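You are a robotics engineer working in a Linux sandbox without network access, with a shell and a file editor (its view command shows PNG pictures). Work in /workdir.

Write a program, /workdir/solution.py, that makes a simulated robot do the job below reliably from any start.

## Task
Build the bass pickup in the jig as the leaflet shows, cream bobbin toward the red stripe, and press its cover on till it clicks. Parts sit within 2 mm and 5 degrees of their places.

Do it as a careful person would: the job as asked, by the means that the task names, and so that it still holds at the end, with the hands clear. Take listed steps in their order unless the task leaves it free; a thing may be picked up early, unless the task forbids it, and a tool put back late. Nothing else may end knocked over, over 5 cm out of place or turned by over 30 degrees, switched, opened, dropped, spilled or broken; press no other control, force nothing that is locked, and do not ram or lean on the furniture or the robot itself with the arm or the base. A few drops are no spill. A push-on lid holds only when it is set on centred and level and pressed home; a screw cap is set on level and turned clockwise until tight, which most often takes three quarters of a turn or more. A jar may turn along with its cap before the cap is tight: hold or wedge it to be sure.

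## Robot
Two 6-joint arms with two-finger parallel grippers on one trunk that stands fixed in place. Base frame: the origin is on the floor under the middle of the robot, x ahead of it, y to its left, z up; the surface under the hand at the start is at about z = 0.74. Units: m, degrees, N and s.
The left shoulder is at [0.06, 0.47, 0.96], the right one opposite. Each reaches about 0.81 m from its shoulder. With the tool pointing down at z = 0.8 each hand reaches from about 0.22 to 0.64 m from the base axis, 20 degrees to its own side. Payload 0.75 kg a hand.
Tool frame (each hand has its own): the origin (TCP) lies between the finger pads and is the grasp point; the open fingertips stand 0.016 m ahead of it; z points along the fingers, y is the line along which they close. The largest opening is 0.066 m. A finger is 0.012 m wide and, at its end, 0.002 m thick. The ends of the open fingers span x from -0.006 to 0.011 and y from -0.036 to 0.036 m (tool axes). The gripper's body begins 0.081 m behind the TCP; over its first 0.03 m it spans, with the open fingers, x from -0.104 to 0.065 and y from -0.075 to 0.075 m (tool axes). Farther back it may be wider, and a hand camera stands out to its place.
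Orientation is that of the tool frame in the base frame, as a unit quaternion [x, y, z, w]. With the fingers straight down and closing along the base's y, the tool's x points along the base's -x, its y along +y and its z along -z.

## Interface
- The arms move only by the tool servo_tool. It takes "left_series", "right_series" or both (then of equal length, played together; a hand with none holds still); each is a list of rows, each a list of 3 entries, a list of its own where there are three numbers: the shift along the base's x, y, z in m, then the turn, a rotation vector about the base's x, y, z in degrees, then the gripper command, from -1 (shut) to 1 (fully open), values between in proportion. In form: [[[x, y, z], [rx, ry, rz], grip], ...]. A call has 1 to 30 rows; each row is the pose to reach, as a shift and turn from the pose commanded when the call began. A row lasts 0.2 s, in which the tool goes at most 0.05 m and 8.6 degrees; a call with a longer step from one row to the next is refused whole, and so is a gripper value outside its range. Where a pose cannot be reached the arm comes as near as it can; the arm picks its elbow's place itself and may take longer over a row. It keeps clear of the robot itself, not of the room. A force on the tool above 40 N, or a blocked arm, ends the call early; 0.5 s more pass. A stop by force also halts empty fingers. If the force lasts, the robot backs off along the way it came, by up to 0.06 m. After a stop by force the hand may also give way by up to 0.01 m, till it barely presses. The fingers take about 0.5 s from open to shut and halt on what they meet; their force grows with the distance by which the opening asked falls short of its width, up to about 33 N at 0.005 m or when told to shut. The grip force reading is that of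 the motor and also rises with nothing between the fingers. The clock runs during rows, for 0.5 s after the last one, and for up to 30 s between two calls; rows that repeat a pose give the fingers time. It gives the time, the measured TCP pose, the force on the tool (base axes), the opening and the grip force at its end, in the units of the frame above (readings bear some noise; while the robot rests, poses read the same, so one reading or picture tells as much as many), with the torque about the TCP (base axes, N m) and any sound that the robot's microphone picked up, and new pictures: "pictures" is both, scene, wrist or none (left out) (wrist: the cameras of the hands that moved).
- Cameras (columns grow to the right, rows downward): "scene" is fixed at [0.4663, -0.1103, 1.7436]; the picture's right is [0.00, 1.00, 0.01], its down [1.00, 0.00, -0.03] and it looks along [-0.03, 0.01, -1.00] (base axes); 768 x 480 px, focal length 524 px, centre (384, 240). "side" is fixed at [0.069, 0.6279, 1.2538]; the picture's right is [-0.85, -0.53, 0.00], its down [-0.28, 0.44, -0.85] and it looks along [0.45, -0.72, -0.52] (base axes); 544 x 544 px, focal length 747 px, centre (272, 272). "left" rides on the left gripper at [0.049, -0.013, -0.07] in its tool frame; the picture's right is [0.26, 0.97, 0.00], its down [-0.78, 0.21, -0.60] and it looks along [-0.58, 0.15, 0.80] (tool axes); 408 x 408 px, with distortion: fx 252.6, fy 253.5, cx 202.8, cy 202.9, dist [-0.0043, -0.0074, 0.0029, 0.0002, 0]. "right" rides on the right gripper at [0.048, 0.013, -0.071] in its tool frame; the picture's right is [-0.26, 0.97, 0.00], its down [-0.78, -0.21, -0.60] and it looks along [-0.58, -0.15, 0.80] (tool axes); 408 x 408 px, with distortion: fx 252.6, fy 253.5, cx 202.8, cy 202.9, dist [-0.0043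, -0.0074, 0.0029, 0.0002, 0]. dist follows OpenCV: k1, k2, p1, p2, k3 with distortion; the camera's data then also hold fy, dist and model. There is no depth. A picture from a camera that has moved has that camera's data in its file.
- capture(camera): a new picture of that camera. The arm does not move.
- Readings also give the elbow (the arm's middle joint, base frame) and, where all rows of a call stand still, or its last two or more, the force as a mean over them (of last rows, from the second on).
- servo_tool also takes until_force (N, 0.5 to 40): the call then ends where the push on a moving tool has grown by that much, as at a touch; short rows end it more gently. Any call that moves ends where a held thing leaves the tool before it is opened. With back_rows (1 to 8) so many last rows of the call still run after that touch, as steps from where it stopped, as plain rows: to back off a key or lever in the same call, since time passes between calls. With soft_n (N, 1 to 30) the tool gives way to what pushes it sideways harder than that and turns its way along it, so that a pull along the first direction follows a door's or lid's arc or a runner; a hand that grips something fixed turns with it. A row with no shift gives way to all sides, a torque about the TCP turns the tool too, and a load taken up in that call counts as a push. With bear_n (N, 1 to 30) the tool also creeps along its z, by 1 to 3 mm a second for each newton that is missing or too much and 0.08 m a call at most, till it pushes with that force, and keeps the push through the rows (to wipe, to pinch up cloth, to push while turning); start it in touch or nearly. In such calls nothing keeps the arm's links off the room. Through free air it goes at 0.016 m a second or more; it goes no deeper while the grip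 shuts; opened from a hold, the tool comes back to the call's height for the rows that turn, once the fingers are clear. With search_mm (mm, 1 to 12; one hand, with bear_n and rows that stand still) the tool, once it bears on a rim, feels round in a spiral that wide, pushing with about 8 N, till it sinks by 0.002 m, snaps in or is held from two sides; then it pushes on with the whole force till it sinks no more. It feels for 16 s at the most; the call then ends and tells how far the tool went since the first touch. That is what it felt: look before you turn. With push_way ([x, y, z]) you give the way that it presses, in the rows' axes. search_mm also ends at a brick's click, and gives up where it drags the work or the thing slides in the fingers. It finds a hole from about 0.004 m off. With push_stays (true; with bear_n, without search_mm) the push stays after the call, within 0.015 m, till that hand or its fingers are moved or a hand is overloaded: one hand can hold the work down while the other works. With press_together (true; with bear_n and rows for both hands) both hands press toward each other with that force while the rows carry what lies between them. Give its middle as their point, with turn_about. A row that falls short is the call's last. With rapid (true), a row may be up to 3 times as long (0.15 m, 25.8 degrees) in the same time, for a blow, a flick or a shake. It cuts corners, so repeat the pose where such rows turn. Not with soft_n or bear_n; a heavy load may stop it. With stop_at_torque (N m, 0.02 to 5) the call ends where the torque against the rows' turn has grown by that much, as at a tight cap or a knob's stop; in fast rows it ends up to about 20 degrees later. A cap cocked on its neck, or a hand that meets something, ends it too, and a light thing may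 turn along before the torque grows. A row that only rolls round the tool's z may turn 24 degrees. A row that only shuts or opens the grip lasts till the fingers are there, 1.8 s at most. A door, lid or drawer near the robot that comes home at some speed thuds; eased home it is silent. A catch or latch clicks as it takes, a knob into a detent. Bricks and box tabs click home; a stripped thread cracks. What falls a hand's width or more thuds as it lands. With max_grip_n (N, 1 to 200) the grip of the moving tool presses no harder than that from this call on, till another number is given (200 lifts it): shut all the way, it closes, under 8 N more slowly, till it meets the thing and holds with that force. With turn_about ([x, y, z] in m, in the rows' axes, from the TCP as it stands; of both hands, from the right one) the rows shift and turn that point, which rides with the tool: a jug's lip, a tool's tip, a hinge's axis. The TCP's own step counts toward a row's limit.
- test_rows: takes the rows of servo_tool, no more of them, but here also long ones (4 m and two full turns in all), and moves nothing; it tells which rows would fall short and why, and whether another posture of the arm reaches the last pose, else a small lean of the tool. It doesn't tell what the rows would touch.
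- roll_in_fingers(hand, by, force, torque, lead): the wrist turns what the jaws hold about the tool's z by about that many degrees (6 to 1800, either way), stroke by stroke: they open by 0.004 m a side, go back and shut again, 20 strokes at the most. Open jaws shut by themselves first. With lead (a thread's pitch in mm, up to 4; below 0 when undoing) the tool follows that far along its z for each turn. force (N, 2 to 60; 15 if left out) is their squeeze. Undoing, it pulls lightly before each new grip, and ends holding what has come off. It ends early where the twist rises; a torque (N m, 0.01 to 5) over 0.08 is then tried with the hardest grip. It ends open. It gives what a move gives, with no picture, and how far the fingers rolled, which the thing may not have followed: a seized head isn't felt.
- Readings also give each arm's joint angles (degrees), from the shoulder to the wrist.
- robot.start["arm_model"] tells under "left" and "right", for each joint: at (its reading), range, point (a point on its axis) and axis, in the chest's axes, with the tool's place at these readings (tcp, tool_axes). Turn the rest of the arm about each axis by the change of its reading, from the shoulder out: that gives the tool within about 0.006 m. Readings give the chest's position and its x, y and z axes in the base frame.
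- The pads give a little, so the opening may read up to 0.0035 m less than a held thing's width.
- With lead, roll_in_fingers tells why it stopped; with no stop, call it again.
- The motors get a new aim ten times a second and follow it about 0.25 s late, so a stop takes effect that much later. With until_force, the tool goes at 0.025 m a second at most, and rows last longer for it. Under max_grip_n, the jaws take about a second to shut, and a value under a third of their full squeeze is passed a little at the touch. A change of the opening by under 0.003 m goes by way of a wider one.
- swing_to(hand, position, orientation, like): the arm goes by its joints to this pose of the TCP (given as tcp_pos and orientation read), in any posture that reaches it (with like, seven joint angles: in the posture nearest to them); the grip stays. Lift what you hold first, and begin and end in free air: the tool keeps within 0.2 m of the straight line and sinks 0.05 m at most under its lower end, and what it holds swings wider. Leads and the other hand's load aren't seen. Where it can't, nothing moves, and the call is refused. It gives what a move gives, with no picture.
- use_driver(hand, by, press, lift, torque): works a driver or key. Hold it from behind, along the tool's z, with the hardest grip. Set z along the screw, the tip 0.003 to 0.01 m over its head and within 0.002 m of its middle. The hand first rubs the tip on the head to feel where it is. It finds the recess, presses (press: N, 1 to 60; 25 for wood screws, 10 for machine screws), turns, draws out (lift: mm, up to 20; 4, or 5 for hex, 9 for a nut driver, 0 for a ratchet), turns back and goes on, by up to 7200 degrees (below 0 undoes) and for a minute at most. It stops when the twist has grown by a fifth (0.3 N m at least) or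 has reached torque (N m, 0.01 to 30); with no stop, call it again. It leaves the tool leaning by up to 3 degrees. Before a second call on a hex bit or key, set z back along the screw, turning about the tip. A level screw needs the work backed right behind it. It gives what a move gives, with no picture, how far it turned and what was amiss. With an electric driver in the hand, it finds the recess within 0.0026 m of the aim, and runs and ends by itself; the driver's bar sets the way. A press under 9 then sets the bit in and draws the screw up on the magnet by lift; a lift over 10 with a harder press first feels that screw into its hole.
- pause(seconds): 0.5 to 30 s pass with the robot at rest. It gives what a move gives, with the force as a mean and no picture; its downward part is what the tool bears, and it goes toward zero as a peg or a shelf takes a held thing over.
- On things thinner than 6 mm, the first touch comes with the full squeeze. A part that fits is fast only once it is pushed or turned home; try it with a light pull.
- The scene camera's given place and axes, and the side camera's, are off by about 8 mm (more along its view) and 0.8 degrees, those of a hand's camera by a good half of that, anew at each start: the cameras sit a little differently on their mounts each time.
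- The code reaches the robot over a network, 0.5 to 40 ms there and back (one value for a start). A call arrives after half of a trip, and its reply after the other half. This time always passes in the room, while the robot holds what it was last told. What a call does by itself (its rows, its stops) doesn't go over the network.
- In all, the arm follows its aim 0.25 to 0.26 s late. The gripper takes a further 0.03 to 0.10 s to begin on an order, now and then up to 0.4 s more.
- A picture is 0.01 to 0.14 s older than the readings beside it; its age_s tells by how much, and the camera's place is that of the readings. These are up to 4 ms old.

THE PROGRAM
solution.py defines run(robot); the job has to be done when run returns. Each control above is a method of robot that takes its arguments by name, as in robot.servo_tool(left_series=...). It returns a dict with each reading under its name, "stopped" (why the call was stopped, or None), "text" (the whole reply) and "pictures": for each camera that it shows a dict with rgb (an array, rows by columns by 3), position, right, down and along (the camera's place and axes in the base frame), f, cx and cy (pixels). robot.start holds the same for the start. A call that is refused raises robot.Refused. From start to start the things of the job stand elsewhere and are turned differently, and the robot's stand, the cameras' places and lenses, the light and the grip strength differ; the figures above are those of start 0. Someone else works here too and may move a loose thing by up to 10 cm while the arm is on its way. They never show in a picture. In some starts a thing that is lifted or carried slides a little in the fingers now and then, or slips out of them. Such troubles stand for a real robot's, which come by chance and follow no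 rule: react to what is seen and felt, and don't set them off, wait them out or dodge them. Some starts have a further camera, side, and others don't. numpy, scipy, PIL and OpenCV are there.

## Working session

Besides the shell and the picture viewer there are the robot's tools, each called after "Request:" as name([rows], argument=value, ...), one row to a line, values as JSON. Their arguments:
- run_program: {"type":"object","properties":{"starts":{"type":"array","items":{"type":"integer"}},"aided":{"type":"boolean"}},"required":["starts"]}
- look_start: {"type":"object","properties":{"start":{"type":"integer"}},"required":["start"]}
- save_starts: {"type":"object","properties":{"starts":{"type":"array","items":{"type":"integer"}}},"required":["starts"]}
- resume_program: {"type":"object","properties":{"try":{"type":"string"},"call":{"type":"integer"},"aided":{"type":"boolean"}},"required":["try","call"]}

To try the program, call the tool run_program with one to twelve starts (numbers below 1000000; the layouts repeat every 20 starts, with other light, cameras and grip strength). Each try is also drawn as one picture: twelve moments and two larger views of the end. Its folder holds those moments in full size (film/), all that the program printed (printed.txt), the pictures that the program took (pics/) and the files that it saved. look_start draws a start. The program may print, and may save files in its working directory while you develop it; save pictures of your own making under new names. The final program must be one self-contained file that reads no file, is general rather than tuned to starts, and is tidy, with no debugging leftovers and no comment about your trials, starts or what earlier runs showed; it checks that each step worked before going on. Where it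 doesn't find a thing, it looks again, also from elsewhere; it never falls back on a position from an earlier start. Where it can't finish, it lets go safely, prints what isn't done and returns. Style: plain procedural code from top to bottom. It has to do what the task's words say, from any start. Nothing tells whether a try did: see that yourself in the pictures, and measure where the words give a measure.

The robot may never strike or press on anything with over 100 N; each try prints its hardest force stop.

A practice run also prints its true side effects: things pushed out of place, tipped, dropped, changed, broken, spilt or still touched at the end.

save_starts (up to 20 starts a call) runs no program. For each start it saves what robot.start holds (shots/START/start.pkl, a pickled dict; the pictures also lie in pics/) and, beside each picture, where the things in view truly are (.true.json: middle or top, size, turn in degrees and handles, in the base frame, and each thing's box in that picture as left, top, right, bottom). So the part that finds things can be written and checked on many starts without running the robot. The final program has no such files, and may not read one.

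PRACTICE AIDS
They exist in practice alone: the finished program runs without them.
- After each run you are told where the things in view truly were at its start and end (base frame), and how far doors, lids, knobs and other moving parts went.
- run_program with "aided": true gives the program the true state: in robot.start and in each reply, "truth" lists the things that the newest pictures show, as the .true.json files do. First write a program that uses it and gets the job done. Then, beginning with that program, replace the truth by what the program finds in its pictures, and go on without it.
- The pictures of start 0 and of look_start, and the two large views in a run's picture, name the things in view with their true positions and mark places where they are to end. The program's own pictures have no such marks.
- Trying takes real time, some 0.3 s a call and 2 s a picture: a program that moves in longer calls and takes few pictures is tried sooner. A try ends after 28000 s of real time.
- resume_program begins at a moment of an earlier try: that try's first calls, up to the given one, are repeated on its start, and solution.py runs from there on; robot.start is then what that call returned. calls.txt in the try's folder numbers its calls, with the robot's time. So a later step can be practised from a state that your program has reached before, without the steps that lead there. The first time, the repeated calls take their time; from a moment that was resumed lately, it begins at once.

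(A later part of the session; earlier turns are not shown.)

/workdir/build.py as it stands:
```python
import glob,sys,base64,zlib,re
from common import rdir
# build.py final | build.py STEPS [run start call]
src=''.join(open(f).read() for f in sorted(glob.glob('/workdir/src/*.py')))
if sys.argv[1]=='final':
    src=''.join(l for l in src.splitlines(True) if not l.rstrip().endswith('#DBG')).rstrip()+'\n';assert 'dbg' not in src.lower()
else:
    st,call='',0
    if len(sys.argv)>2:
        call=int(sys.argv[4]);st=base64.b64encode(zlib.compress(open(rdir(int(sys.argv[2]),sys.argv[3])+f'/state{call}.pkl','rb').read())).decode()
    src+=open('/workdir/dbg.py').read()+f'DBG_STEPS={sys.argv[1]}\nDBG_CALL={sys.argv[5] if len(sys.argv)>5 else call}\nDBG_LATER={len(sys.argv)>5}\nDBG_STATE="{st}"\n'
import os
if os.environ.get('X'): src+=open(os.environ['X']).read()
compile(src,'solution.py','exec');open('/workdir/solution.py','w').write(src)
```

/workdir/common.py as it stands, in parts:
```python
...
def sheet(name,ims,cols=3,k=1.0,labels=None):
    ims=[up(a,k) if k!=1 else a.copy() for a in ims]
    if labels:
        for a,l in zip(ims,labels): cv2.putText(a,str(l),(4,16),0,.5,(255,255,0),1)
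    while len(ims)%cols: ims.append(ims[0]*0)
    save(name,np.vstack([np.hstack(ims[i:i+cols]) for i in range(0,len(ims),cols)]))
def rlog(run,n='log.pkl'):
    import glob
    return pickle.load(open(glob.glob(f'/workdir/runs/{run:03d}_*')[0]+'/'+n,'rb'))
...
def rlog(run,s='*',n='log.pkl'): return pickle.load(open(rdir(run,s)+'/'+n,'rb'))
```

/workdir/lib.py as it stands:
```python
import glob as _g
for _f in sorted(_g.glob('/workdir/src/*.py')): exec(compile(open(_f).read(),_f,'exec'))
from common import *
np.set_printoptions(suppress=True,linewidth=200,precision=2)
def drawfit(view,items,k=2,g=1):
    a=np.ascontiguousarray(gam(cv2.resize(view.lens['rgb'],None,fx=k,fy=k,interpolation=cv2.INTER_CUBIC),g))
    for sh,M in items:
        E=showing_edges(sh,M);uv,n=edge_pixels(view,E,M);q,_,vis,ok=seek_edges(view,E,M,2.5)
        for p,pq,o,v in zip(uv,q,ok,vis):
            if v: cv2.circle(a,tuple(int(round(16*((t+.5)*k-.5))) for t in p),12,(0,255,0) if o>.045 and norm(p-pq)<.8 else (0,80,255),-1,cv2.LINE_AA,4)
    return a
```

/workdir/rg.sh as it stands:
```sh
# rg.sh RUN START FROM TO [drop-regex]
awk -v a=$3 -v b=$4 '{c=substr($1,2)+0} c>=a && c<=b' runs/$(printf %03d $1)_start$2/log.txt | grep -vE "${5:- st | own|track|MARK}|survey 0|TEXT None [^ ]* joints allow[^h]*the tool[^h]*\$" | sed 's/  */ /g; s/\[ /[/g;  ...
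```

Request:
run_program(starts=[132,133,134,135,136,137,138,139,140,142,144,149])

```text
start 132: the program ran to its end; ended at 1316 s after 1186 calls; force stops 1, the hardest at 40 N; side effects: none; picture: runs/043_start132/film.png
truly, at the start (base frame, m): pickup base plate middle [0.359, -0.125, 0.748], turned 159.0 degrees; ferrite bar middle [0.398, -0.257, 0.757], turned -81.0 degrees; spacer strip middle [0.433, -0.251, 0.757], turned -81.0 degrees; spacer strip middle [0.463, -0.246, 0.757], turned -81.0 degrees; cream bobbin middle [0.603, 0.27, 0.746], turned 118.0 degrees; gold pole piece middle [0.505, 0.22, 0.752], turned -167.0 degrees; gold pole piece middle [0.445, 0.275, 0.752], turned -112.0 degrees; gold pole piece middle [0.556, 0.116, 0.752], turned 95.0 degrees; gold pole piece middle [0.309, 0.198, 0.752], turned 127.0 degrees; gold pole piece middle [0.292, 0.08, 0.752], turned 12.0 degrees; black bobbin middle [0.336, -0.001, 0.746], turned -43.0 degrees; silver pole piece middle [0.549, 0.154, 0.752], turned 57.0 degrees; silver pole piece middle [0.459, 0.102, 0.752], turned -45.0 degrees; silver pole piece middle [0.377, 0.298, 0.752], turned 158.0 degrees; silver pole piece middle [0.543, 0.073, 0.752], turned -161.0 degrees; silver pole piece middle [0.458, 0.136, 0.752], turned -171.0 degrees
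truly, at the end (base frame, m): pickup base plate middle [0.477, -0.039, 0.766], turned 90.0 degrees; ferrite bar middle [0.477, -0.039, 0.763], turned 90.0 degrees; spacer strip middle [0.459, -0.04, 0.763], turned 90.0 degrees; spacer strip middle [0.495, -0.039, 0.763], turned 90.0 degrees; cream bobbin middle [0.466, -0.04, 0.773], turned 90.0 degrees; gold pole piece middle [0.467, -0.04, 0.772], turned 61.0 degrees; gold pole piece middle [0.466, -0.006, 0.772], turned -5.0 degrees; gold pole piece middle [0.466, -0.074, 0.772], turned -161.0 degrees; gold pole piece middle [0.466, -0.023, 0.772], turned -96.0 degrees; gold pole piece middle [0.466, -0.057, 0.772], turned -64.0 degrees; black bobbin middle [0.488, -0.039, 0.773], turned -90.0 degrees; silver pole piece middle [0.488, -0.022, 0.772], turned 90.0 degrees; silver pole piece middle [0.488, -0.073, 0.772], turned -135.0 degrees; silver pole piece middle [0.488, -0.006, 0.772], turned -172.0 degrees; silver pole piece middle [0.488, -0.056, 0.772], turned 167.0 degrees; silver pole piece middle [0.488, -0.039, 0.772], turned 55.0 degrees
Trying again: the right arm stopped in row 1 (right hand): the force on the tool passed its limit at 40 N (the readings are from after the stop).
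Trying again: the silver pole doesn't go into its place.
Trying again: the gold pole doesn't go into its place.
The pickup is built, and its cover has clicked on.

start 133: the program ran to its end; ended at 1076 s after 869 calls; force stops 0; side effects: none; picture: runs/043_start133/film.png
truly, at the start (base frame, m): pickup base plate middle [0.355, -0.074, 0.748], turned 25.0 degrees; ferrite bar middle [0.386, -0.33, 0.757], turned -97.0 degrees; spacer strip middle [0.421, -0.334, 0.757], turned -97.0 degrees; spacer strip middle [0.452, -0.338, 0.757], turned -97.0 degrees; cream bobbin middle [0.48, 0.213, 0.746], turned -90.0 degrees; gold pole piece middle [0.309, 0.047, 0.752], turned -87.0 degrees; gold pole piece middle [0.471, 0.027, 0.752], turned 21.0 degrees; gold pole piece middle [0.438, 0.065, 0.752], turned 141.0 degrees; gold pole piece middle [0.534, 0.194, 0.752], turned -136.0 degrees; gold pole piece middle [0.475, 0.059, 0.752], turned 153.0 degrees; black bobbin middle [0.523, 0.064, 0.746], turned -80.0 degrees; silver pole piece middle [0.567, -0.13, 0.752], turned -4.0 degrees; silver pole piece middle [0.39, -0.007, 0.752], turned -50.0 degrees; silver pole piece middle [0.478, 0.117, 0.752], turned 3.0 degrees; silver pole piece middle [0.292, 0.195, 0.752], turned -148.0 degrees; silver pole piece middle [0.287, 0.084, 0.752], turned -60.0 degrees
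truly, at the end (base frame, m): pickup base plate middle [0.477, -0.089, 0.766], turned 90.0 degrees; ferrite bar middle [0.477, -0.09, 0.763], turned 90.0 degrees; spacer strip middle [0.459, -0.09, 0.763], turned 90.0 degrees; spacer strip middle [0.496, -0.09, 0.763], turned 90.0 degrees; cream bobbin middle [0.466, -0.09, 0.773], turned -90.0 degrees; gold pole piece middle [0.466, -0.072, 0.772], turned 138.0 degrees; gold pole piece middle [0.466, -0.123, 0.772], turned 127.0 degrees; gold pole piece middle [0.466, -0.089, 0.772], turned -171.0 degrees; gold pole piece middle [0.467, -0.055, 0.772], turned -64.0 degrees; gold pole piece middle [0.466, -0.106, 0.772], turned -131.0 degrees; black bobbin middle [0.488, -0.09, 0.773], turned -90.0 degrees; silver pole piece middle [0.488, -0.123, 0.772], turned -20.0 degrees; silver pole piece middle [0.488, -0.106, 0.772], turned -125.0 degrees; silver pole piece middle [0.489, -0.089, 0.772], turned 65.0 degrees; silver pole piece middle [0.488, -0.055, 0.772], turned 79.0 degrees; silver pole piece middle [0.488, -0.072, 0.772], turned -103.0 degrees
The pickup is built, and its cover has clicked on.

start 134: the program ran to its end; ended at 1121 s after 983 calls; force stops 0; side effects: none; picture: runs/043_start134/film.png
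truly, at the start (base frame, m): pickup base plate middle [0.335, -0.03, 0.748], turned -20.0 degrees; ferrite bar middle [0.387, -0.27, 0.757], turned -64.0 degrees; spacer strip middle [0.419, -0.254, 0.757], turned -64.0 degrees; spacer strip middle [0.447, -0.241, 0.757], turned -64.0 degrees; cream bobbin middle [0.516, 0.273, 0.746], turned -170.0 degrees; gold pole piece middle [0.397, 0.036, 0.752], turned 3.0 degrees; gold pole piece middle [0.429, 0.184, 0.752], turned 60.0 degrees; gold pole piece middle [0.672, 0.24, 0.752], turned -106.0 degrees; gold pole piece middle [0.375, -0.144, 0.752], turned -172.0 degrees; gold pole piece middle [0.549, -0.013, 0.752], turned 71.0 degrees; black bobbin middle [0.531, 0.131, 0.746], turned 76.0 degrees; silver pole piece middle [0.498, 0.215, 0.752], turned -130.0 degrees; silver pole piece middle [0.412, -0.035, 0.752], turned 40.0 degrees; silver pole piece middle [0.444, 0.307, 0.752], turned 43.0 degrees; silver pole piece middle [0.35, -0.1, 0.752], turned 101.0 degrees; silver pole piece middle [0.438, 0.087, 0.752], turned 120.0 degrees
truly, at the end (base frame, m): pickup base plate middle [0.477, -0.039, 0.766], turned 90.0 degrees; ferrite bar middle [0.477, -0.04, 0.763], turned -90.0 degrees; spacer strip middle [0.459, -0.039, 0.763], turned -90.0 degrees; spacer strip middle [0.496, -0.04, 0.763], turned -90.0 degrees; cream bobbin middle [0.466, -0.04, 0.773], turned -90.0 degrees; gold pole piece middle [0.466, -0.056, 0.772], turned 1.0 degrees; gold pole piece middle [0.466, -0.023, 0.772], turned -167.0 degrees; gold pole piece middle [0.466, -0.006, 0.772], turned -137.0 degrees; gold pole piece middle [0.466, -0.04, 0.772], turned -114.0 degrees; gold pole piece middle [0.466, -0.073, 0.772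], turned 157.0 degrees; black bobbin middle [0.488, -0.04, 0.773], turned 90.0 degrees; silver pole piece middle [0.488, -0.023, 0.772], turned -58.0 degrees; silver pole piece middle [0.488, -0.074, 0.772], turned 69.0 degrees; silver pole piece middle [0.488, -0.005, 0.772], turned 134.0 degrees; silver pole piece middle [0.488, -0.04, 0.772], turned -95.0 degrees; silver pole piece middle [0.488, -0.056, 0.772], turned 44.0 degrees
The pickup is built, and its cover has clicked on.

start 135: the program ran to its end; ended at 1009 s after 849 calls; force stops 0; side effects: none; picture: runs/043_start135/film.png
truly, at the start (base frame, m): pickup base plate middle [0.322, -0.018, 0.748], turned 108.0 degrees; ferrite bar middle [0.393, -0.152, 0.757], turned -78.0 degrees; spacer strip middle [0.427, -0.145, 0.757], turned -78.0 degrees; spacer strip middle [0.457, -0.139, 0.757], turned -78.0 degrees; cream bobbin middle [0.613, 0.311, 0.746], turned 117.0 degrees; gold pole piece middle [0.503, 0.18, 0.752], turned -136.0 degrees; gold pole piece middle [0.333, 0.372, 0.752], turned -69.0 degrees; gold pole piece middle [0.4, 0.003, 0.752], turned 178.0 degrees; gold pole piece middle [0.466, 0.169, 0.752], turned -132.0 degrees; gold pole piece middle [0.361, 0.331, 0.752], turned -42.0 degrees; black bobbin middle [0.557, 0.048, 0.746], turned 68.0 degrees; silver pole piece middle [0.395, -0.028, 0.752], turned 48.0 degrees; silver pole piece middle [0.548, 0.299, 0.752], turned 4.0 degrees; silver pole piece middle [0.293, 0.368, 0.752], turned -161.0 degrees; silver pole piece middle [0.283, 0.176, 0.752], turned 139.0 degrees; silver pole piece middle [0.302, 0.285, 0.752], turned -77.0 degrees
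truly, at the end (base frame, m): pickup base plate middle [0.477, 0.01, 0.766], turned 90.0 degrees; ferrite bar middle [0.477, 0.009, 0.763], turned -90.0 degrees; spacer strip middle [0.459, 0.01, 0.763], turned -90.0 degrees; spacer strip middle [0.496, 0.009, 0.763], turned -90.0 degrees; cream bobbin middle [0.466, 0.009, 0.773], turned 90.0 degrees; gold pole piece middle [0.466, 0.01, 0.772], turned -107.0 degrees; gold pole piece middle [0.466, 0.043, 0.772], turned 96.0 degrees; gold pole piece middle [0.466, -0.025, 0.772], turned -167.0 degrees; gold pole piece middle [0.466, -0.008, 0.772], turned 140.0 degrees; gold pole piece middle [0.466, 0.026, 0.772], turned -163.0 degrees; black bobbin middle [0.488, 0.009, 0.773], turned 90.0 degrees; silver pole piece middle [0.488, -0.024, 0.772], turned 32.0 degrees; silver pole piece middle [0.488, -0.007, 0.772], turned 65.0 degrees; silver pole piece middle [0.488, 0.044, 0.772], turned -7.0 degrees; silver pole piece middle [0.488, 0.026, 0.772], turned -102.0 degrees; silver pole piece middle [0.488, 0.01, 0.772], turned 28.0 degrees
The pickup is built, and its cover has clicked on.

start 136: the program ran to its end; ended at 1172 s after 931 calls; force stops 0; side effects: none; picture: runs/043_start136/film.png
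truly, at the start (base frame, m): pickup base plate middle [0.421, -0.436, 0.748], turned -173.0 degrees; ferrite bar middle [0.455, -0.34, 0.757], turned -93.0 degrees; spacer strip middle [0.49, -0.342, 0.757], turned -93.0 degrees; spacer strip middle [0.521, -0.343, 0.757], turned -93.0 degrees; cream bobbin middle [0.57, 0.092, 0.746], turned -176.0 degrees; gold pole piece middle [0.604, -0.119, 0.752], turned -152.0 degrees; gold pole piece middle [0.407, -0.176, 0.752], turned 90.0 degrees; gold pole piece middle [0.59, 0.152, 0.752], turned -99.0 degrees; gold pole piece middle [0.339, 0.192, 0.752], turned -142.0 degrees; gold pole piece middle [0.468, -0.253, 0.752], turned -161.0 degrees; black bobbin middle [0.399, -0.109, 0.746], turned 138.0 degrees; silver pole piece middle [0.416, -0.262, 0.752], turned 89.0 degrees; silver pole piece middle [0.477, 0.163, 0.752], turned -59.0 degrees; silver pole piece middle [0.343, 0.163, 0.752], turned -83.0 degrees; silver pole piece middle [0.434, -0.198, 0.752], turned -75.0 degrees; silver pole piece middle [0.609, -0.243, 0.752], turned 124.0 degrees
truly, at the end (base frame, m): pickup base plate middle [0.527, -0.139, 0.766], turned 90.0 degrees; ferrite bar middle [0.527, -0.14, 0.763], turned 90.0 degrees; spacer strip middle [0.509, -0.14, 0.763], turned 90.0 degrees; spacer strip middle [0.546, -0.14, 0.763], turned 90.0 degrees; cream bobbin middle [0.517, -0.14, 0.773], turned -90.0 degrees; gold pole piece middle [0.516, -0.174, 0.772], turned -32.0 degrees; gold pole piece middle [0.516, -0.157, 0.772], turned 134.0 degrees; gold pole piece middle [0.516, -0.122, 0.772], turned 128.0 degrees; gold pole piece middle [0.516, -0.106, 0.772], turned 143.0 degrees; gold pole piece middle [0.517, -0.14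, 0.772], turned 167.0 degrees; black bobbin middle [0.538, -0.14, 0.773], turned -90.0 degrees; silver pole piece middle [0.538, -0.14, 0.772], turned -122.0 degrees; silver pole piece middle [0.538, -0.122, 0.772], turned -11.0 degrees; silver pole piece middle [0.538, -0.106, 0.772], turned -51.0 degrees; silver pole piece middle [0.538, -0.173, 0.772], turned -151.0 degrees; silver pole piece middle [0.538, -0.157, 0.772], turned 4.0 degrees
The pickup is built, and its cover has clicked on.

start 137: the program ran to its end; ended at 1079 s after 897 calls; force stops 0; side effects: none; picture: runs/043_start137/film.png
truly, at the start (base frame, m): pickup base plate middle [0.35, -0.243, 0.748], turned -93.0 degrees; ferrite bar middle [0.466, -0.345, 0.757], turned -87.0 degrees; spacer strip middle [0.501, -0.343, 0.757], turned -87.0 degrees; spacer strip middle [0.532, -0.342, 0.757], turned -87.0 degrees; cream bobbin middle [0.457, 0.041, 0.746], turned 89.0 degrees; gold pole piece middle [0.379, -0.16, 0.752], turned 132.0 degrees; gold pole piece middle [0.446, 0.15, 0.752], turned -128.0 degrees; gold pole piece middle [0.4, -0.087, 0.752], turned 159.0 degrees; gold pole piece middle [0.408, -0.048, 0.752], turned -140.0 degrees; gold pole piece middle [0.564, 0.006, 0.752], turned 124.0 degrees; black bobbin middle [0.504, 0.035, 0.746], turned 86.0 degrees; silver pole piece middle [0.592, 0.101, 0.752], turned 146.0 degrees; silver pole piece middle [0.568, -0.151, 0.752], turned -31.0 degrees; silver pole piece middle [0.294, -0.01, 0.752], turned -103.0 degrees; silver pole piece middle [0.313, -0.095, 0.752], turned -175.0 degrees; silver pole piece middle [0.427, -0.134, 0.752], turned -108.0 degrees
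truly, at the end (base frame, m): pickup base plate middle [0.477, -0.14, 0.766], turned -90.0 degrees; ferrite bar middle [0.476, -0.141, 0.763], turned 90.0 degrees; spacer strip middle [0.495, -0.14, 0.763], turned 90.0 degrees; spacer strip middle [0.458, -0.141, 0.763], turned 90.0 degrees; cream bobbin middle [0.466, -0.141, 0.773], turned 91.0 degrees; gold pole piece middle [0.465, -0.157, 0.772], turned -3.0 degrees; gold pole piece middle [0.465, -0.106, 0.772], turned -83.0 degrees; gold pole piece middle [0.466, -0.174, 0.772], turned 129.0 degrees; gold pole piece middle [0.465, -0.14, 0.772], turned -51.0 degrees; gold pole piece middle [0.465, -0.123, 0.772], turned -139.0 degrees; black bobbin middle [0.488, -0.14, 0.773], turned 91.0 degrees; silver pole piece middle [0.488, -0.106, 0.772], turned 146.0 degrees; silver pole piece middle [0.487, -0.157, 0.772], turned 104.0 degrees; silver pole piece middle [0.488, -0.123, 0.772], turned 137.0 degrees; silver pole piece middle [0.488, -0.14, 0.772], turned -38.0 degrees; silver pole piece middle [0.488, -0.174, 0.772], turned -11.0 degrees
The pickup is built, and its cover has clicked on.

start 138: the program ran to its end; ended at 1218 s after 952 calls; force stops 0; side effects: none; picture: runs/043_start138/film.png
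truly, at the start (base frame, m): pickup base plate middle [0.318, 0.007, 0.748], turned -74.0 degrees; ferrite bar middle [0.448, -0.209, 0.757], turned -83.0 degrees; spacer strip middle [0.482, -0.205, 0.757], turned -83.0 degrees; spacer strip middle [0.513, -0.201, 0.757], turned -83.0 degrees; cream bobbin middle [0.294, -0.082, 0.746], turned -83.0 degrees; gold pole piece middle [0.372, -0.096, 0.752], turned -62.0 degrees; gold pole piece middle [0.443, 0.125, 0.752], turned 109.0 degrees; gold pole piece middle [0.285, 0.188, 0.752], turned 105.0 degrees; gold pole piece middle [0.499, 0.094, 0.752], turned 112.0 degrees; gold pole piece middle [0.435, 0.169, 0.752], turned 50.0 degrees; black bobbin middle [0.515, 0.286, 0.746], turned 174.0 degrees; silver pole piece middle [0.395, 0.029, 0.752], turned -170.0 degrees; silver pole piece middle [0.413, 0.084, 0.752], turned 84.0 degrees; silver pole piece middle [0.527, -0.044, 0.752], turned -7.0 degrees; silver pole piece middle [0.455, 0.242, 0.752], turned -58.0 degrees; silver pole piece middle [0.298, 0.089, 0.752], turned -137.0 degrees
truly, at the end (base frame, m): pickup base plate middle [0.477, -0.039, 0.766], turned 90.0 degrees; ferrite bar middle [0.477, -0.039, 0.763], turned 90.0 degrees; spacer strip middle [0.459, -0.039, 0.763], turned 90.0 degrees; spacer strip middle [0.495, -0.039, 0.763], turned 90.0 degrees; cream bobbin middle [0.466, -0.039, 0.773], turned 90.0 degrees; gold pole piece middle [0.466, -0.073, 0.772], turned 56.0 degrees; gold pole piece middle [0.466, -0.04, 0.772], turned 36.0 degrees; gold pole piece middle [0.466, -0.005, 0.772], turned -150.0 degrees; gold pole piece middle [0.466, -0.056, 0.772], turned 82.0 degrees; gold pole piece middle [0.466, -0.023,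 0.772], turned -160.0 degrees; black bobbin middle [0.488, -0.04, 0.773], turned 90.0 degrees; silver pole piece middle [0.488, -0.073, 0.772], turned -126.0 degrees; silver pole piece middle [0.488, -0.056, 0.772], turned 40.0 degrees; silver pole piece middle [0.488, -0.039, 0.772], turned 161.0 degrees; silver pole piece middle [0.488, -0.005, 0.772], turned 16.0 degrees; silver pole piece middle [0.488, -0.023, 0.772], turned 165.0 degrees
Trying again: the silver pole doesn't go into its place.
The pickup is built, and its cover has clicked on.

start 139: the program ran to its end; ended at 995 s after 869 calls; force stops 0; side effects: none; picture: runs/043_start139/film.png
truly, at the start (base frame, m): pickup base plate middle [0.343, -0.196, 0.762], turned -118.0 degrees; ferrite bar middle [0.398, -0.225, 0.757], turned -118.0 degrees; spacer strip middle [0.429, -0.241, 0.757], turned -118.0 degrees; spacer strip middle [0.456, -0.255, 0.757], turned -118.0 degrees; cream bobbin middle [0.481, 0.237, 0.746], turned -85.0 degrees; gold pole piece middle [0.513, 0.097, 0.752], turned -161.0 degrees; gold pole piece middle [0.35, 0.296, 0.752], turned 168.0 degrees; gold pole piece middle [0.397, 0.295, 0.752], turned 125.0 degrees; gold pole piece middle [0.619, 0.217, 0.752], turned 124.0 degrees; gold pole piece middle [0.299, -0.067, 0.752], turned 6.0 degrees; black bobbin middle [0.377, 0.004, 0.746], turned -84.0 degrees; silver pole piece middle [0.543, 0.158, 0.752], turned -132.0 degrees; silver pole piece middle [0.505, 0.13, 0.752], turned 35.0 degrees; silver pole piece middle [0.321, -0.036, 0.752], turned 90.0 degrees; silver pole piece middle [0.577, 0.225, 0.752], turned 34.0 degrees; pickup cover middle [0.552, -0.262, 0.75], turned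 -88.0 degrees
truly, at the end (base frame, m): pickup base plate middle [0.477, -0.04, 0.766], turned 90.0 degrees; ferrite bar middle [0.477, -0.04, 0.763], turned 90.0 degrees; spacer strip middle [0.495, -0.04, 0.763], turned 90.0 degrees; spacer strip middle [0.459, -0.04, 0.763], turned 90.0 degrees; cream bobbin middle [0.466, -0.04, 0.773], turned -90.0 degrees; gold pole piece middle [0.466, -0.074, 0.772], turned -165.0 degrees; gold pole piece middle [0.465, -0.006, 0.772], turned -175.0 degrees; gold pole piece middle [0.466, -0.023, 0.772], turned -130.0 degrees; gold pole piece middle [0.466, -0.04, 0.772], turned 118.0 degrees; gold pole piece middle [0.466, -0.057, 0.772], turned 113.0 degrees; black bobbin middle [0.488, -0.04, 0.773], turned -90.0 degrees; silver pole piece middle [0.488, -0.074, 0.772], turned -31.0 degrees; silver pole piece middle [0.488, -0.023, 0.772], turned -87.0 degrees; silver pole piece middle [0.488, -0.04, 0.772], turned 48.0 degrees; silver pole piece middle [0.487, -0.057, 0.772], turned -164.0 degrees; silver pole piece middle [0.488, -0.006, 0.772], turned -31.0 degrees
The pickup is built, and its cover has clicked on.

start 140: the program ran to its end; ended at 1431 s after 1148 calls; force stops 0; side effects: none; picture: runs/043_start140/film.png
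truly, at the start (base frame, m): pickup base plate middle [0.39, -0.328, 0.762], turned 75.0 degrees; ferrite bar middle [0.463, -0.335, 0.757], turned -86.0 degrees; spacer strip middle [0.498, -0.333, 0.757], turned -86.0 degrees; spacer strip middle [0.529, -0.33, 0.757], turned -86.0 degrees; cream bobbin middle [0.507, 0.081, 0.746], turned 109.0 degrees; gold pole piece middle [0.607, -0.018, 0.752], turned 19.0 degrees; gold pole piece middle [0.438, -0.043, 0.752], turned 79.0 degrees; gold pole piece middle [0.351, 0.21, 0.752], turned -38.0 degrees; gold pole piece middle [0.457, 0.002, 0.752], turned 164.0 degrees; gold pole piece middle [0.41, -0.056, 0.752], turned 173.0 degrees; black bobbin middle [0.578, 0.096, 0.746], turned 87.0 degrees; silver pole piece middle [0.432, 0.267, 0.752], turned 112.0 degrees; silver pole piece middle [0.481, 0.222, 0.752], turned -19.0 degrees; silver pole piece middle [0.34, 0.241, 0.752], turned -109.0 degrees; silver pole piece middle [0.39, 0.014, 0.752], turned -129.0 degrees; silver pole piece middle [0.529, 0.243, 0.752], turned 61.0 degrees
truly, at the end (base frame, m): pickup base plate middle [0.527, -0.09, 0.766], turned 90.0 degrees; ferrite bar middle [0.527, -0.09, 0.763], turned -90.0 degrees; spacer strip middle [0.508, -0.09, 0.763], turned -90.0 degrees; spacer strip middle [0.545, -0.09, 0.763], turned -90.0 degrees; cream bobbin middle [0.516, -0.089, 0.773], turned 90.0 degrees; gold pole piece middle [0.516, -0.073, 0.772], turned 78.0 degrees; gold pole piece middle [0.516, -0.124, 0.772], turned 169.0 degrees; gold pole piece middle [0.516, -0.055, 0.772], turned -162.0 degrees; gold pole piece middle [0.515, -0.107, 0.772], turned 149.0 degrees; gold pole piece middle [0.516, -0.09, 0.772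], turned -38.0 degrees; black bobbin middle [0.538, -0.09, 0.773], turned 90.0 degrees; silver pole piece middle [0.538, -0.073, 0.772], turned -114.0 degrees; silver pole piece middle [0.538, -0.107, 0.772], turned 162.0 degrees; silver pole piece middle [0.538, -0.056, 0.772], turned 22.0 degrees; silver pole piece middle [0.538, -0.124, 0.772], turned -161.0 degrees; silver pole piece middle [0.538, -0.09, 0.772], turned -88.0 degrees
Trying again: the silver pole doesn't go into its place.
The pickup is built, and its cover has clicked on.

start 142: the program ran to its end; ended at 1144 s after 927 calls; force stops 0; side effects: none; picture: runs/043_start142/film.png
truly, at the start (base frame, m): pickup base plate middle [0.364, -0.031, 0.759], turned -13.0 degrees; ferrite bar middle [0.376, -0.263, 0.757], turned -94.0 degrees; spacer strip middle [0.411, -0.265, 0.757], turned -94.0 degrees; spacer strip middle [0.442, -0.268, 0.757], turned -94.0 degrees; cream bobbin middle [0.374, 0.014, 0.746], turned -79.0 degrees; gold pole piece middle [0.455, 0.071, 0.752], turned -35.0 degrees; gold pole piece middle [0.403, 0.277, 0.752], turned 47.0 degrees; gold pole piece middle [0.503, 0.081, 0.752], turned 88.0 degrees; gold pole piece middle [0.432, 0.153, 0.752], turned 176.0 degrees; gold pole piece middle [0.553, 0.145, 0.752], turned 125.0 degrees; black bobbin middle [0.524, 0.225, 0.746], turned -97.0 degrees; silver pole piece middle [0.294, 0.124, 0.752], turned 133.0 degrees; silver pole piece middle [0.405, -0.145, 0.752], turned -77.0 degrees; silver pole piece middle [0.289, 0.043, 0.752], turned -84.0 degrees; silver pole piece middle [0.332, 0.315, 0.752], turned -149.0 degrees; silver pole piece middle [0.475, 0.151, 0.752], turned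 -146.0 degrees
truly, at the end (base frame, m): pickup base plate middle [0.477, -0.039, 0.766], turned 90.0 degrees; ferrite bar middle [0.477, -0.039, 0.763], turned 90.0 degrees; spacer strip middle [0.459, -0.04, 0.763], turned 90.0 degrees; spacer strip middle [0.496, -0.039, 0.763], turned 90.0 degrees; cream bobbin middle [0.466, -0.04, 0.773], turned -90.0 degrees; gold pole piece middle [0.466, -0.073, 0.772], turned 10.0 degrees; gold pole piece middle [0.466, -0.005, 0.772], turned 117.0 degrees; gold pole piece middle [0.466, -0.056, 0.772], turned 115.0 degrees; gold pole piece middle [0.466, -0.039, 0.772], turned -46.0 degrees; gold pole piece middle [0.466, -0.022, 0.772], turned 96.0 degrees; black bobbin middle [0.488, -0.04, 0.773], turned -90.0 degrees; silver pole piece middle [0.488, -0.023, 0.772], turned 60.0 degrees; silver pole piece middle [0.488, -0.074, 0.772], turned -46.0 degrees; silver pole piece middle [0.488, -0.04, 0.772], turned -109.0 degrees; silver pole piece middle [0.489, -0.006, 0.772], turned -116.0 degrees; silver pole piece middle [0.488, -0.057, 0.772], turned -70.0 degrees
Trying again: the left arm stopped in row 4 (left hand): the held thing left the tool.
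Trying again: the left arm stopped in row 1 (left hand): the held thing left the tool.
The pickup is built, and its cover has clicked on.

start 144: the program ran to its end; ended at 1240 s after 935 calls; force stops 0; side effects: none; picture: runs/043_start144/film.png
truly, at the start (base frame, m): pickup base plate middle [0.426, -0.308, 0.762], turned -101.0 degrees; ferrite bar middle [0.487, -0.32, 0.757], turned -101.0 degrees; spacer strip middle [0.521, -0.327, 0.757], turned -101.0 degrees; spacer strip middle [0.552, -0.332, 0.757], turned -101.0 degrees; cream bobbin middle [0.346, -0.267, 0.746], turned -105.0 degrees; gold pole piece middle [0.469, -0.033, 0.752], turned 6.0 degrees; gold pole piece middle [0.484, 0.016, 0.752], turned -84.0 degrees; gold pole piece middle [0.309, 0.206, 0.752], turned 75.0 degrees; gold pole piece middle [0.385, 0.213, 0.752], turned -109.0 degrees; gold pole piece middle [0.393, -0.08, 0.752], turned -8.0 degrees; black bobbin middle [0.486, 0.132, 0.746], turned 170.0 degrees; silver pole piece middle [0.329, -0.165, 0.752], turned 50.0 degrees; silver pole piece middle [0.366, -0.063, 0.752], turned -123.0 degrees; silver pole piece middle [0.289, -0.175, 0.752], turned 143.0 degrees; silver pole piece middle [0.292, 0.023, 0.752], turned 40.0 degrees; silver pole piece middle [0.531, -0.036, 0.752], turned 8.0 degrees
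truly, at the end (base frame, m): pickup base plate middle [0.478, -0.139, 0.766], turned -90.0 degrees; ferrite bar middle [0.478, -0.139, 0.763], turned 90.0 degrees; spacer strip middle [0.496, -0.139, 0.763], turned -90.0 degrees; spacer strip middle [0.459, -0.14, 0.763], turned 90.0 degrees; cream bobbin middle [0.467, -0.14, 0.773], turned -90.0 degrees; gold pole piece middle [0.466, -0.157, 0.772], turned 129.0 degrees; gold pole piece middle [0.466, -0.14, 0.772], turned 140.0 degrees; gold pole piece middle [0.466, -0.106, 0.772], turned -180.0 degrees; gold pole piece middle [0.467, -0.123, 0.772], turned -167.0 degrees; gold pole piece middle [0.467, -0.174, 0.772], turned -141.0 degrees; black bobbin middle [0.488, -0.139, 0.773], turned 90.0 degrees; silver pole piece middle [0.489, -0.14, 0.772], turned -53.0 degrees; silver pole piece middle [0.489, -0.157, 0.772], turned 27.0 degrees; silver pole piece middle [0.488, -0.106, 0.772], turned 10.0 degrees; silver pole piece middle [0.489, -0.123, 0.772], turned -93.0 degrees; silver pole piece middle [0.488, -0.174, 0.772], turned -118.0 degrees
Trying again: the black bobbin isn't where it was.
Trying again: no loose silver pole is in sight.
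The pickup is built, and its cover has clicked on.

start 149: the program ran to its end; ended at 1112 s after 939 calls; force stops 0; side effects: none; picture: runs/043_start149/film.png
truly, at the start (base frame, m): pickup base plate middle [0.305, -0.197, 0.759], turned 60.0 degrees; ferrite bar middle [0.387, -0.186, 0.757], turned -118.0 degrees; spacer strip middle [0.418, -0.202, 0.757], turned -118.0 degrees; spacer strip middle [0.445, -0.217, 0.757], turned -118.0 degrees; cream bobbin middle [0.534, 0.426, 0.746], turned -90.0 degrees; gold pole piece middle [0.301, 0.047, 0.752], turned 28.0 degrees; gold pole piece middle [0.658, 0.296, 0.752], turned -130.0 degrees; gold pole piece middle [0.289, 0.274, 0.752], turned -82.0 degrees; gold pole piece middle [0.304, 0.239, 0.752], turned -155.0 degrees; gold pole piece middle [0.468, 0.274, 0.752], turned 42.0 degrees; black bobbin middle [0.507, 0.163, 0.746], turned -15.0 degrees; silver pole piece middle [0.301, 0.166, 0.752], turned 46.0 degrees; silver pole piece middle [0.463, 0.22, 0.752], turned -136.0 degrees; silver pole piece middle [0.382, 0.027, 0.752], turned -48.0 degrees; silver pole piece middle [0.354, 0.085, 0.752], turned -30.0 degrees; silver pole piece middle [0.346, 0.057, 0.752], turned 43.0 degrees
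truly, at the end (base frame, m): pickup base plate middle [0.477, 0.06, 0.766], turned 90.0 degrees; ferrite bar middle [0.477, 0.059, 0.763], turned 90.0 degrees; spacer strip middle [0.496, 0.059, 0.763], turned 90.0 degrees; spacer strip middle [0.459, 0.059, 0.763], turned 90.0 degrees; cream bobbin middle [0.466, 0.059, 0.773], turned 90.0 degrees; gold pole piece middle [0.466, 0.025, 0.772], turned -81.0 degrees; gold pole piece middle [0.466, 0.093, 0.772], turned -148.0 degrees; gold pole piece middle [0.467, 0.076, 0.772], turned 66.0 degrees; gold pole piece middle [0.466, 0.059, 0.772], turned -53.0 degrees; gold pole piece middle [0.466, 0.042, 0.772], turned 73.0 degrees; black bobbin middle [0.488, 0.059, 0.773], turned -90.0 degrees; silver pole piece middle [0.488, 0.093, 0.772], turned 119.0 degrees; silver pole piece middle [0.488, 0.077, 0.772], turned 150.0 degrees; silver pole piece middle [0.488, 0.025, 0.772], turned 71.0 degrees; silver pole piece middle [0.488, 0.043, 0.772], turned 29.0 degrees; silver pole piece middle [0.488, 0.059, 0.772], turned 167.0 degrees
Trying again: the base plate isn't where it was.
The pickup is built, and its cover has clicked on.
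```

```bash
cd /workdir && python build.py final && cp solution.py final_043.py && python st.py 043 700 | grep -E "start(132|138|140|142|144|149)"
```

```text
043_start132 | 75 baR !force | 91 baR -1.0 | 133 feR w5.6 5.1 -1.0 | 205 spR -0.6 | 253 spR -0.5 | 286 blR -0.0 | 323 crL -0.2 | 380 siL 3.8 8.5 !nogo | 458 siL -1.7 (0.7,1.7) | 510 siR -1.2 | 549 siL -2.1 | 605 siL 1.0 | 661 siL -0.9 | 727 goL 6.2 2.7 !nogo | 836 goR -0.1 | 886 goR -3.0 | 930 goL 0.7 | 998 goL -0.6 | 1071 goL 7.4 -0.5 | 1128 coR -1.9 (0.6,1.9) *snap press | 1186
043_start138 | 80 baR -0.1 | 119 feR 0.3 (0.6,2.2) | 160 spR -0.4 | 200 spR -0.5 | 238 blL -0.1 | 277 crR -0.2 | 317 siR 8.7 8.5 !nogo | 394 siR -2.0 | 442 siL -0.0 | 493 siR -0.6 | 546 siR -1.9 | 593 siL -2.9 | 644 goR -4.5 | 693 goL -4.8 | 742 goL -1.1 | 781 goL -1.1 | 839 goL -0.0 | 888 coR -2.3 (1.0,2.0) *snap press | 952
043_start140 | 85 baR -0.0 | 125 feR w5.9 5.0 -0.1 | 193 spR -0.7 | 230 spR -1.2 | 263 blL> | 285 blR -0.2 | 325 crL> | 350 crR -1.1 | 387 siR -2.6 | 429 siL> | 455 siR -2.3 | 501 siL> | 531 siR -0.3 | 583 siL> | 613 siR -0.4 {silv-0.90} | 676 siL 8.2 8.2 !nogo | 750 siR -1.0 | 807 goR -0.4 | 856 goR -2.0 | 903 goR -2.6 | 953 goR -2.1 | 987 goL 8.5 -1.3 | 1064 coR 0.8 *snap press | 1148
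043_start142 | 79 baR -1.1 | 120 feR -0.0 | 168 spR -0.5 | 205 spR -0.2 | 247 blL !slip !slip | 259 blL -0.3 | 316 crR -0.5 | 357 siR -1.8 | 410 siL -0.0 | 455 siR -1.5 | 496 siR -2.6 | 546 siL -1.2 | 587 goL -1.8 | 652 goL -0.8 | 726 goL -1.6 | 763 goL -2.4 | 796 goL -0.8 | 836 coR -0.6 (0.2,1.9) *snap press | 927
043_start144 | 75 baR -0.9 | 111 feR 0.1 | 157 spR 0.0 | 195 spR -0.5 | 230 blL> !gone {rack-0.86} | 274 blL> | 302 blR -0.1 | 342 crR -0.3 | 377 siR -2.4 | 417 siR -1.4 | 456 siR -0.1 | 495 siR -0.1 !unseen {rack-0.86 silv-0.78} {silv-0.92} | 587 siR -0.1 | 622 goR -1.9 | 666 goR -3.6 | 703 goR -1.1 | 756 goL -0.1 | 798 goL -0.6 | 848 coR> LEAF7.2 LEAF-1.2 LEAF7.6 | 873 coR -2.3 (0.6,1.9) *snap press | 935
043_start149 | 73 baR> | 101 baL !gone {} | 143 baL -1.0 | 177 feR 0.2 | 233 spR -0.9 | 272 spR -0.2 | 317 blL -0.0 | 359 crL -0.7 | 407 siL -0.1 | 459 siL -0.7 | 501 siL -0.4 | 563 siL -0.4 | 601 siL -1.1 | 640 goL -3.3 | 695 goL -0.8 | 732 goL -2.0 | 773 goL -2.1 | 822 goL -1.2 | 866 coR -0.6 (2.4,2.9) *snap press | 939
```

```bash
cd /workdir && W=150 ./rg.sh 43 132 75 100 " own|MARK|slide|cal|fingers|spotted|survey" | head -30; W=150 ./rg.sh 43 142 247 275 " st | own|MARK|slide|cal|spotted|survey|track" | head -20;  W=150 ./rg.sh 43 149 85 150 " st | own|MARK|slide|cal|spotted|track" | head -20
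```

```text
75 plan base plate 3.9 right [-5. 0 16. -11. 0 180.] [477. -37. 758. 0 0. 90.] True
79 #99 locate base plate 138/144 [0.47 -0.08 0.18 0.03 0.06 -0.22]
81 st [0.04 0.36 -2.9 -0.41 0.14 0.03] z15.1 lead [-1.15 -1.49] Fz -0.9
82 st [-0.16 0.08 -3.11 -0.45 0.18 0.03] z15.3 lead [-1.15 -1.34] Fz -0.8
84 st [-0.33 0.11 -0.93 0.04 0.07 0.12] z3.0 lead [-0.35 -0.48] Fz 1.2
85 st [0.07 -0.44 -1.61 -0.06 -0.08 0.16] z3.1 lead [-0.34 -0.49] Fz 2.1
86 st [-0.73 -1.2 -1.13 -0.26 0.07 0.25] z2.7 lead [-0.09 -0.47] Fz 1.8
87 st [0.75 0.2 0.99 0.07 -0.29 -0.09] z0.2 lead [0.16 -0.46] Fz 2.7
88 st [0.64 0.12 -0.84 0.1 -0.24 -0.14] z0.2 lead [0.17 -0.46] Fz 9.2
89 st [0.62 0.04 -0.75 0.11 -0.22 -0.08] z0.1 lead [0.4 -0.45] Fz 12.3
90 TEXT stopped in row 1 (right hand): the force on the tool passed its limit at 40 N (the readings are from after the stop); the commanded pose is no
90 TROUBLE the right arm stopped in row 1 (right hand): the force on the tool passed its limit at 40 N (the readings are from after the stop)
91 plan base plate 3.9 right [-5. 0 16. -11. 0 180.] [477. -37. 758. 0 0. 90.] True
96 #100 locate base plate 140/146 [-0.15 1.86 -0.1 0.01 0 -0.24]
98 st [0.45 0.02 -2.26 -0.06 0.14 -0.3] z14.4 lead [-1.15 -1.27] Fz -0.6
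100 st [0.6 0.59 -1.18 0.19 -0.03 0.04] z1.8 lead [-0.35 -0.41] Fz 1.8
247 plan black bobbin 2.2 left [12. 0 19. 0 34. 0.] [488. -36. 766. 0 0. 90.] True
251 #138 locate black bobbin 137/164 [-0.68 -0.58 -0.75 0 -0.05 -0.04]
256 gripped 20.7 23.6 [-0.47 0.37 -0.44 -0.03 0.2 -0.07]
257 TEXT stopped in row 4 (left hand): the held thing left the tool; the commanded pose is now the measured one ['stopped in row 4 (left hand): the he
257 TROUBLE the left arm stopped in row 4 (left hand): the held thing left the tool
258 TEXT stopped in row 1 (left hand): the held thing left the tool; the commanded pose is now the measured one ['stopped in row 1 (left hand): the he
258 TROUBLE the left arm stopped in row 1 (left hand): the held thing left the tool
259 plan black bobbin 3.1 left [11. 0 20. 0 29. 0.] [488. -36. 766. 0 0. 90.] True
264 #139 locate black bobbin 136/164 [0.25 -1.33 -11.42 -0.67 0.23 2.63]
90 gripped 48.099999999999994 22.6 [-0.57 0.69 2.81 0.01 0.28 0.08]
93 #94 fresh base plate 79/84 [2.55 0.1 1.03 0.32 -1.64 0.17]
101 plan base plate 2.8 left [-3. 0 16. 0 0 180.] [476. 57. 758. 0 0 -90.] True
105 #95 locate base plate 58/145 [-6.68 -23.9 -5.06 -0.09 0.06 -0.38]
105 TROUBLE the base plate isn't where it was
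143 survey rack0(379,-186,151):0.81 base0(352,-50,90):0.88
143 plan base plate 3.3 left [4. 0 16. 0 3. 0.] [476. 57. 758. 0 0. 90.] True
147 #108 locate base plate 135/142 [-0.91 -2.08 -0.51 -0.02 0.05 0.17]
```

```bash
cd /workdir && W=120 ./rg.sh 43 138 317 382 " own|MARK|slide|cal|spotted|survey" | tail -52; 
```

```text
317 plan silver pole 8.5 right [-8. 0 28. -42. 0 175.] [489. -73. 760. 0 0 60.] True
322 #156 locate silver pole 16/30 [-0.29 0.08 0 0 0 -0.]
324 st [1.95 1.39 2.08 0.09 -0.5 -0.03] z26.7 lead [-1.15 -1.33] Fz -0.5
325 st [0.49 -0.73 0.18 -0.43 -0.2 -0.13] z28.6 lead [-1.15 -0.48] Fz 1.1
327 st [-0.68 0.49 -0.58 0.16 0.01 -0.22] z15.7 lead [-1.15 -0.4] Fz 1.4
328 st [-0.67 0.45 -0.57 0.05 -0.1 -0.11] z15.7 lead [-1.15 -0.4] Fz 2.0
329 st [-0.66 0.46 -0.58 -0.02 -0.15 -0.05] z15.7 lead [-1.15 -0.38] Fz 0.4
330 st [-0.66 0.4 -0.56 -0.12 -0.22 0.01] z15.7 lead [-1.15 -0.37] Fz 2.7
331 st [-0.63 0.37 -0.49 -0.18 -0.27 0.05] z15.6 lead [-1.15 -0.37] Fz 0.5
332 st [-0.64 0.33 -0.49 -0.2 -0.27 0.06] z15.6 lead [-1.15 -0.37] Fz -0.1
333 st [-0.61 0.33 -0.47 -0.2 -0.28 0.06] z15.6 lead [-1.15 -0.37] Fz 1.2
334 st [-0.59 0.32 -0.47 -0.25 -0.33 0.1] z15.6 lead [-1.15 -0.37] Fz 0.8
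335 st [-0.59 0.32 -0.47 -0.25 -0.33 0.1] z15.6 lead [-1.15 -0.37] Fz 1.0
336 st [-0.59 0.32 -0.47 -0.25 -0.33 0.1] z15.6 lead [-1.15 -0.37] Fz 0.3
337 st [-0.6 0.24 -0.49 -0.2 -0.34 -0.05] z15.6 lead [-1.15 -0.37] Fz 2.0
338 st [-0.67 0.22 -0.5 -0.22 -0.37 -0.1] z15.6 lead [-1.15 -0.36] Fz 3.7
339 st [-0.47 -0.22 -0.44 -0.2 -0.25 -0.07] z15.6 lead [-1.15 -0.36] Fz 1.0
340 gripped 8.4 21.5 [-0.65 -0.26 -0.47 -0.2 -0.04 0.08]
343 #157 fresh silver pole 17/21 [0.28 -0.18 0 0 0. -0.]
349 #158 hold silver pole 17/21 [-0.14 -0.09 0.22 0 0 -0.]
349 #159 track 319/340 [-0.43 0.2 0.55 -0.52 -0.09 -0.08]
351 st [0.44 -0.86 -1.27 0.03 0.11 -0.15] z60.2 lead [-1.15 -0.39] Fz -0.2
353 #160 hold silver pole 18/21 [0.01 -0.02 0.21 0 0. -0.]
353 #161 track 307/319 [0.05 -0.35 0.51 -0.52 -0.13 -0.04]
354 st [-0.15 -0.12 0.32 0.31 0.07 -0.03] z56.9 lead [0.2 -0.42] Fz 1.8
355 st [0.11 -0.52 0.28 0.12 -0.01 -0.01] z55.1 lead [-0.35 0.42] Fz 6.6
356 st [-0.07 -0.59 -1.5 0.12 0.07 0.04] z55.1 lead [-0.34 -0.42] Fz 5.2
357 st [-0.46 -0.56 -1.58 0.1 0.16 0.05] z55.2 lead [-0.09 -0.43] Fz 4.4
358 st [-0.69 -0.71 -1.72 0.05 0.24 0.06] z55.4 lead [0.16 -0.43] Fz 4.9
359 st [-0.8 -0.68 -1.51 0.03 0.23 0.1] z55.4 lead [0.3 -0.43] Fz 6.5
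359 peck 19 11.0 8.7 [-0.8 -0.68 -19.71 0.03 0.23 0.1]
361 st [1.19 0.64 2.55 0.39 0 -0.06] z56.1 lead [-2.51 -0.42] Fz -3.1
362 st [0.89 0.82 2.08 0.4 0.05 -0.01] z56.6 lead [-2.59 -0.4] Fz -3.8
363 st [0.83 0.74 1.77 0.4 0.04 -0.02] z56.9 lead [-2.35 -0.4] Fz -2.6
365 #162 hold silver pole 18/21 [-0.01 -0.03 0.25 0 0 -0.]
365 #163 track 299/314 [0.23 -0.14 0.53 -0.04 -0.1 0.21]
366 st [-1.06 -0.37 -3.88 0.07 0.65 0.13] z60.7 lead [-1.15 -1.34] Fz -0.2
367 st [-0.61 -0.28 -1.37 0.02 0.35 0.03] z58.2 lead [0. -0.35] Fz 1.8
368 st [-0.97 -0.72 -1.04 0 0.28 0.06] z57.8 lead [-0.35 -0.34] Fz 1.3
369 st [-0.58 -0.62 -1.56 0.03 0.18 0.06] z57.8 lead [-0.34 -0.34] Fz 0.7
370 st [-0.42 -0.65 -0.98 0.02 0.12 0.03] z57.3 lead [-0.09 -0.34] Fz 2.4
371 st [-0.61 -0.55 -0.97 0.03 0.14 0.06] z56.8 lead [-0.08 -0.34] Fz 1.9
372 st [0.77 0.64 0.21 0.34 -0.43 0.03] z55.1 lead [-0.07 -0.34] Fz 2.4
373 st [-0.96 -0.02 -1.87 0.12 0.01 0.1] z55.4 lead [-0.06 -0.31] Fz 2.1
374 st [-0.85 -0.01 -1.21 0.15 0.03 0.] z55.1 lead [0.19 -0.3] Fz 3.4
375 st [-0.92 0.04 -1.4 0.14 0.07 0.02] z55.0 lead [0.3 -0.31] Fz 6.2
375 peck 19 11.2 8.5 [-0.92 0.04 -19.69 0.14 0.07 0.02]
376 TROUBLE the silver pole doesn't go into its place
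381 st [0.6 0.44 0.02 0.21 -0.38 0.3] z19.8 lead [-0.35 -0.39] Fz 1.1
382 st [0.15 -0.02 -1.28 0.05 -0.31 0.25] z19.6 lead [-0.34 -0.39] Fz 1.9
```

```bash
cd /workdir && python - <<'E'
import glob,re,collections
C=collections.Counter();n=0
for d in sorted(glob.glob('runs/0*_start*')):
    try: log=open(d+'/log.txt').read();sol=open(d+'/solution.py').read()
    except: continue
    if 'DBG_STATE=""' not in sol: continue
    n+=1;kind=None;out=[];picks=0
    for l in log.splitlines():
        if 'MARK' in l: kind=l.split('MARK ')[1]
        if 'gripped' in l: picks+=1;g=int(l[1:].split()[0])
        if 'TROUBLE' in l and ('left the tool' in l or "between the fingers" in l): out.append(f'{kind[:3]}#{picks}+{int(l[1:].split()[0])-g}')
        if 'TROUBLE' in l and "where it was" in l and 'DROP' not in log: out.append(f'({kind[:3]}#{picks+1})')
    if out: print(d[5:],picks,*out[:8])
print(n)
E
```

```text
024_start3 2 bas#1+2 bas#2+2 (bas#3)
027_start0 30 fer#4+0 fer#5+0 fer#7+23 fer#8+0 (sil#18) sil#18+0 (sil#19) sil#19+0
027_start15 11 sil#11+0 sil#11+2 sil#11+3 sil#11+4 sil#11+5 sil#11+6 sil#11+7 sil#11+8
027_start7 6 (cre#7)
030_start49 8 cre#7+4 cre#8+4
030_start50 6 (bla#5) cre#6+4
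030_start54 16 (gol#17) (gol#17)
030_start55 21 (sil#14) sil#14+1
032_start61 17 bas#1+5
032_start64 23 bla#20+4
032_start66 17 fer#4+8
033_start83 18 (bla#5)
033_start86 18 bla#5+4
033_start87 12 cre#7+6 (sil#10)
033_start91 17 (bas#1)
033_start96 20 (bas#1)
033_start98 21 (bas#1) cre#6+9 (gol#14) (gol#19)
041_start113 35 spa#6+1 cre#11+4
041_start115 34 bla#5+4 sil#18+2
041_start119 15 bas#1+4 bas#1+8
042_start123 17 (bla#5)
042_start124 21 bla#5+3 bla#5+4
043_start142 18 bla#5+1 bla#5+2
043_start144 19 (bla#5)
043_start149 18 (bas#2)
102
```

```bash
cd /workdir && cat > t76.py <<'E'
from sv import *
ims=[];labs=[]
for run,s in ((41,109),(41,115),(41,119),(42,124)):
    k=0
    for n,tag,lens,pose,hid,items,tr in rlog(run,s,'views.pkl'):
        if tag==('locate cream bobbin' if s==109 else 'locate black bobbin'):
            ims.append(gam(lens['rgb'][:300,60:360],.7));labs.append(f'{s} {n}')
sheet('a',ims,5,1,labs)
E
rm -f v/a.png; python t76.py
```

```text
(no output)
```

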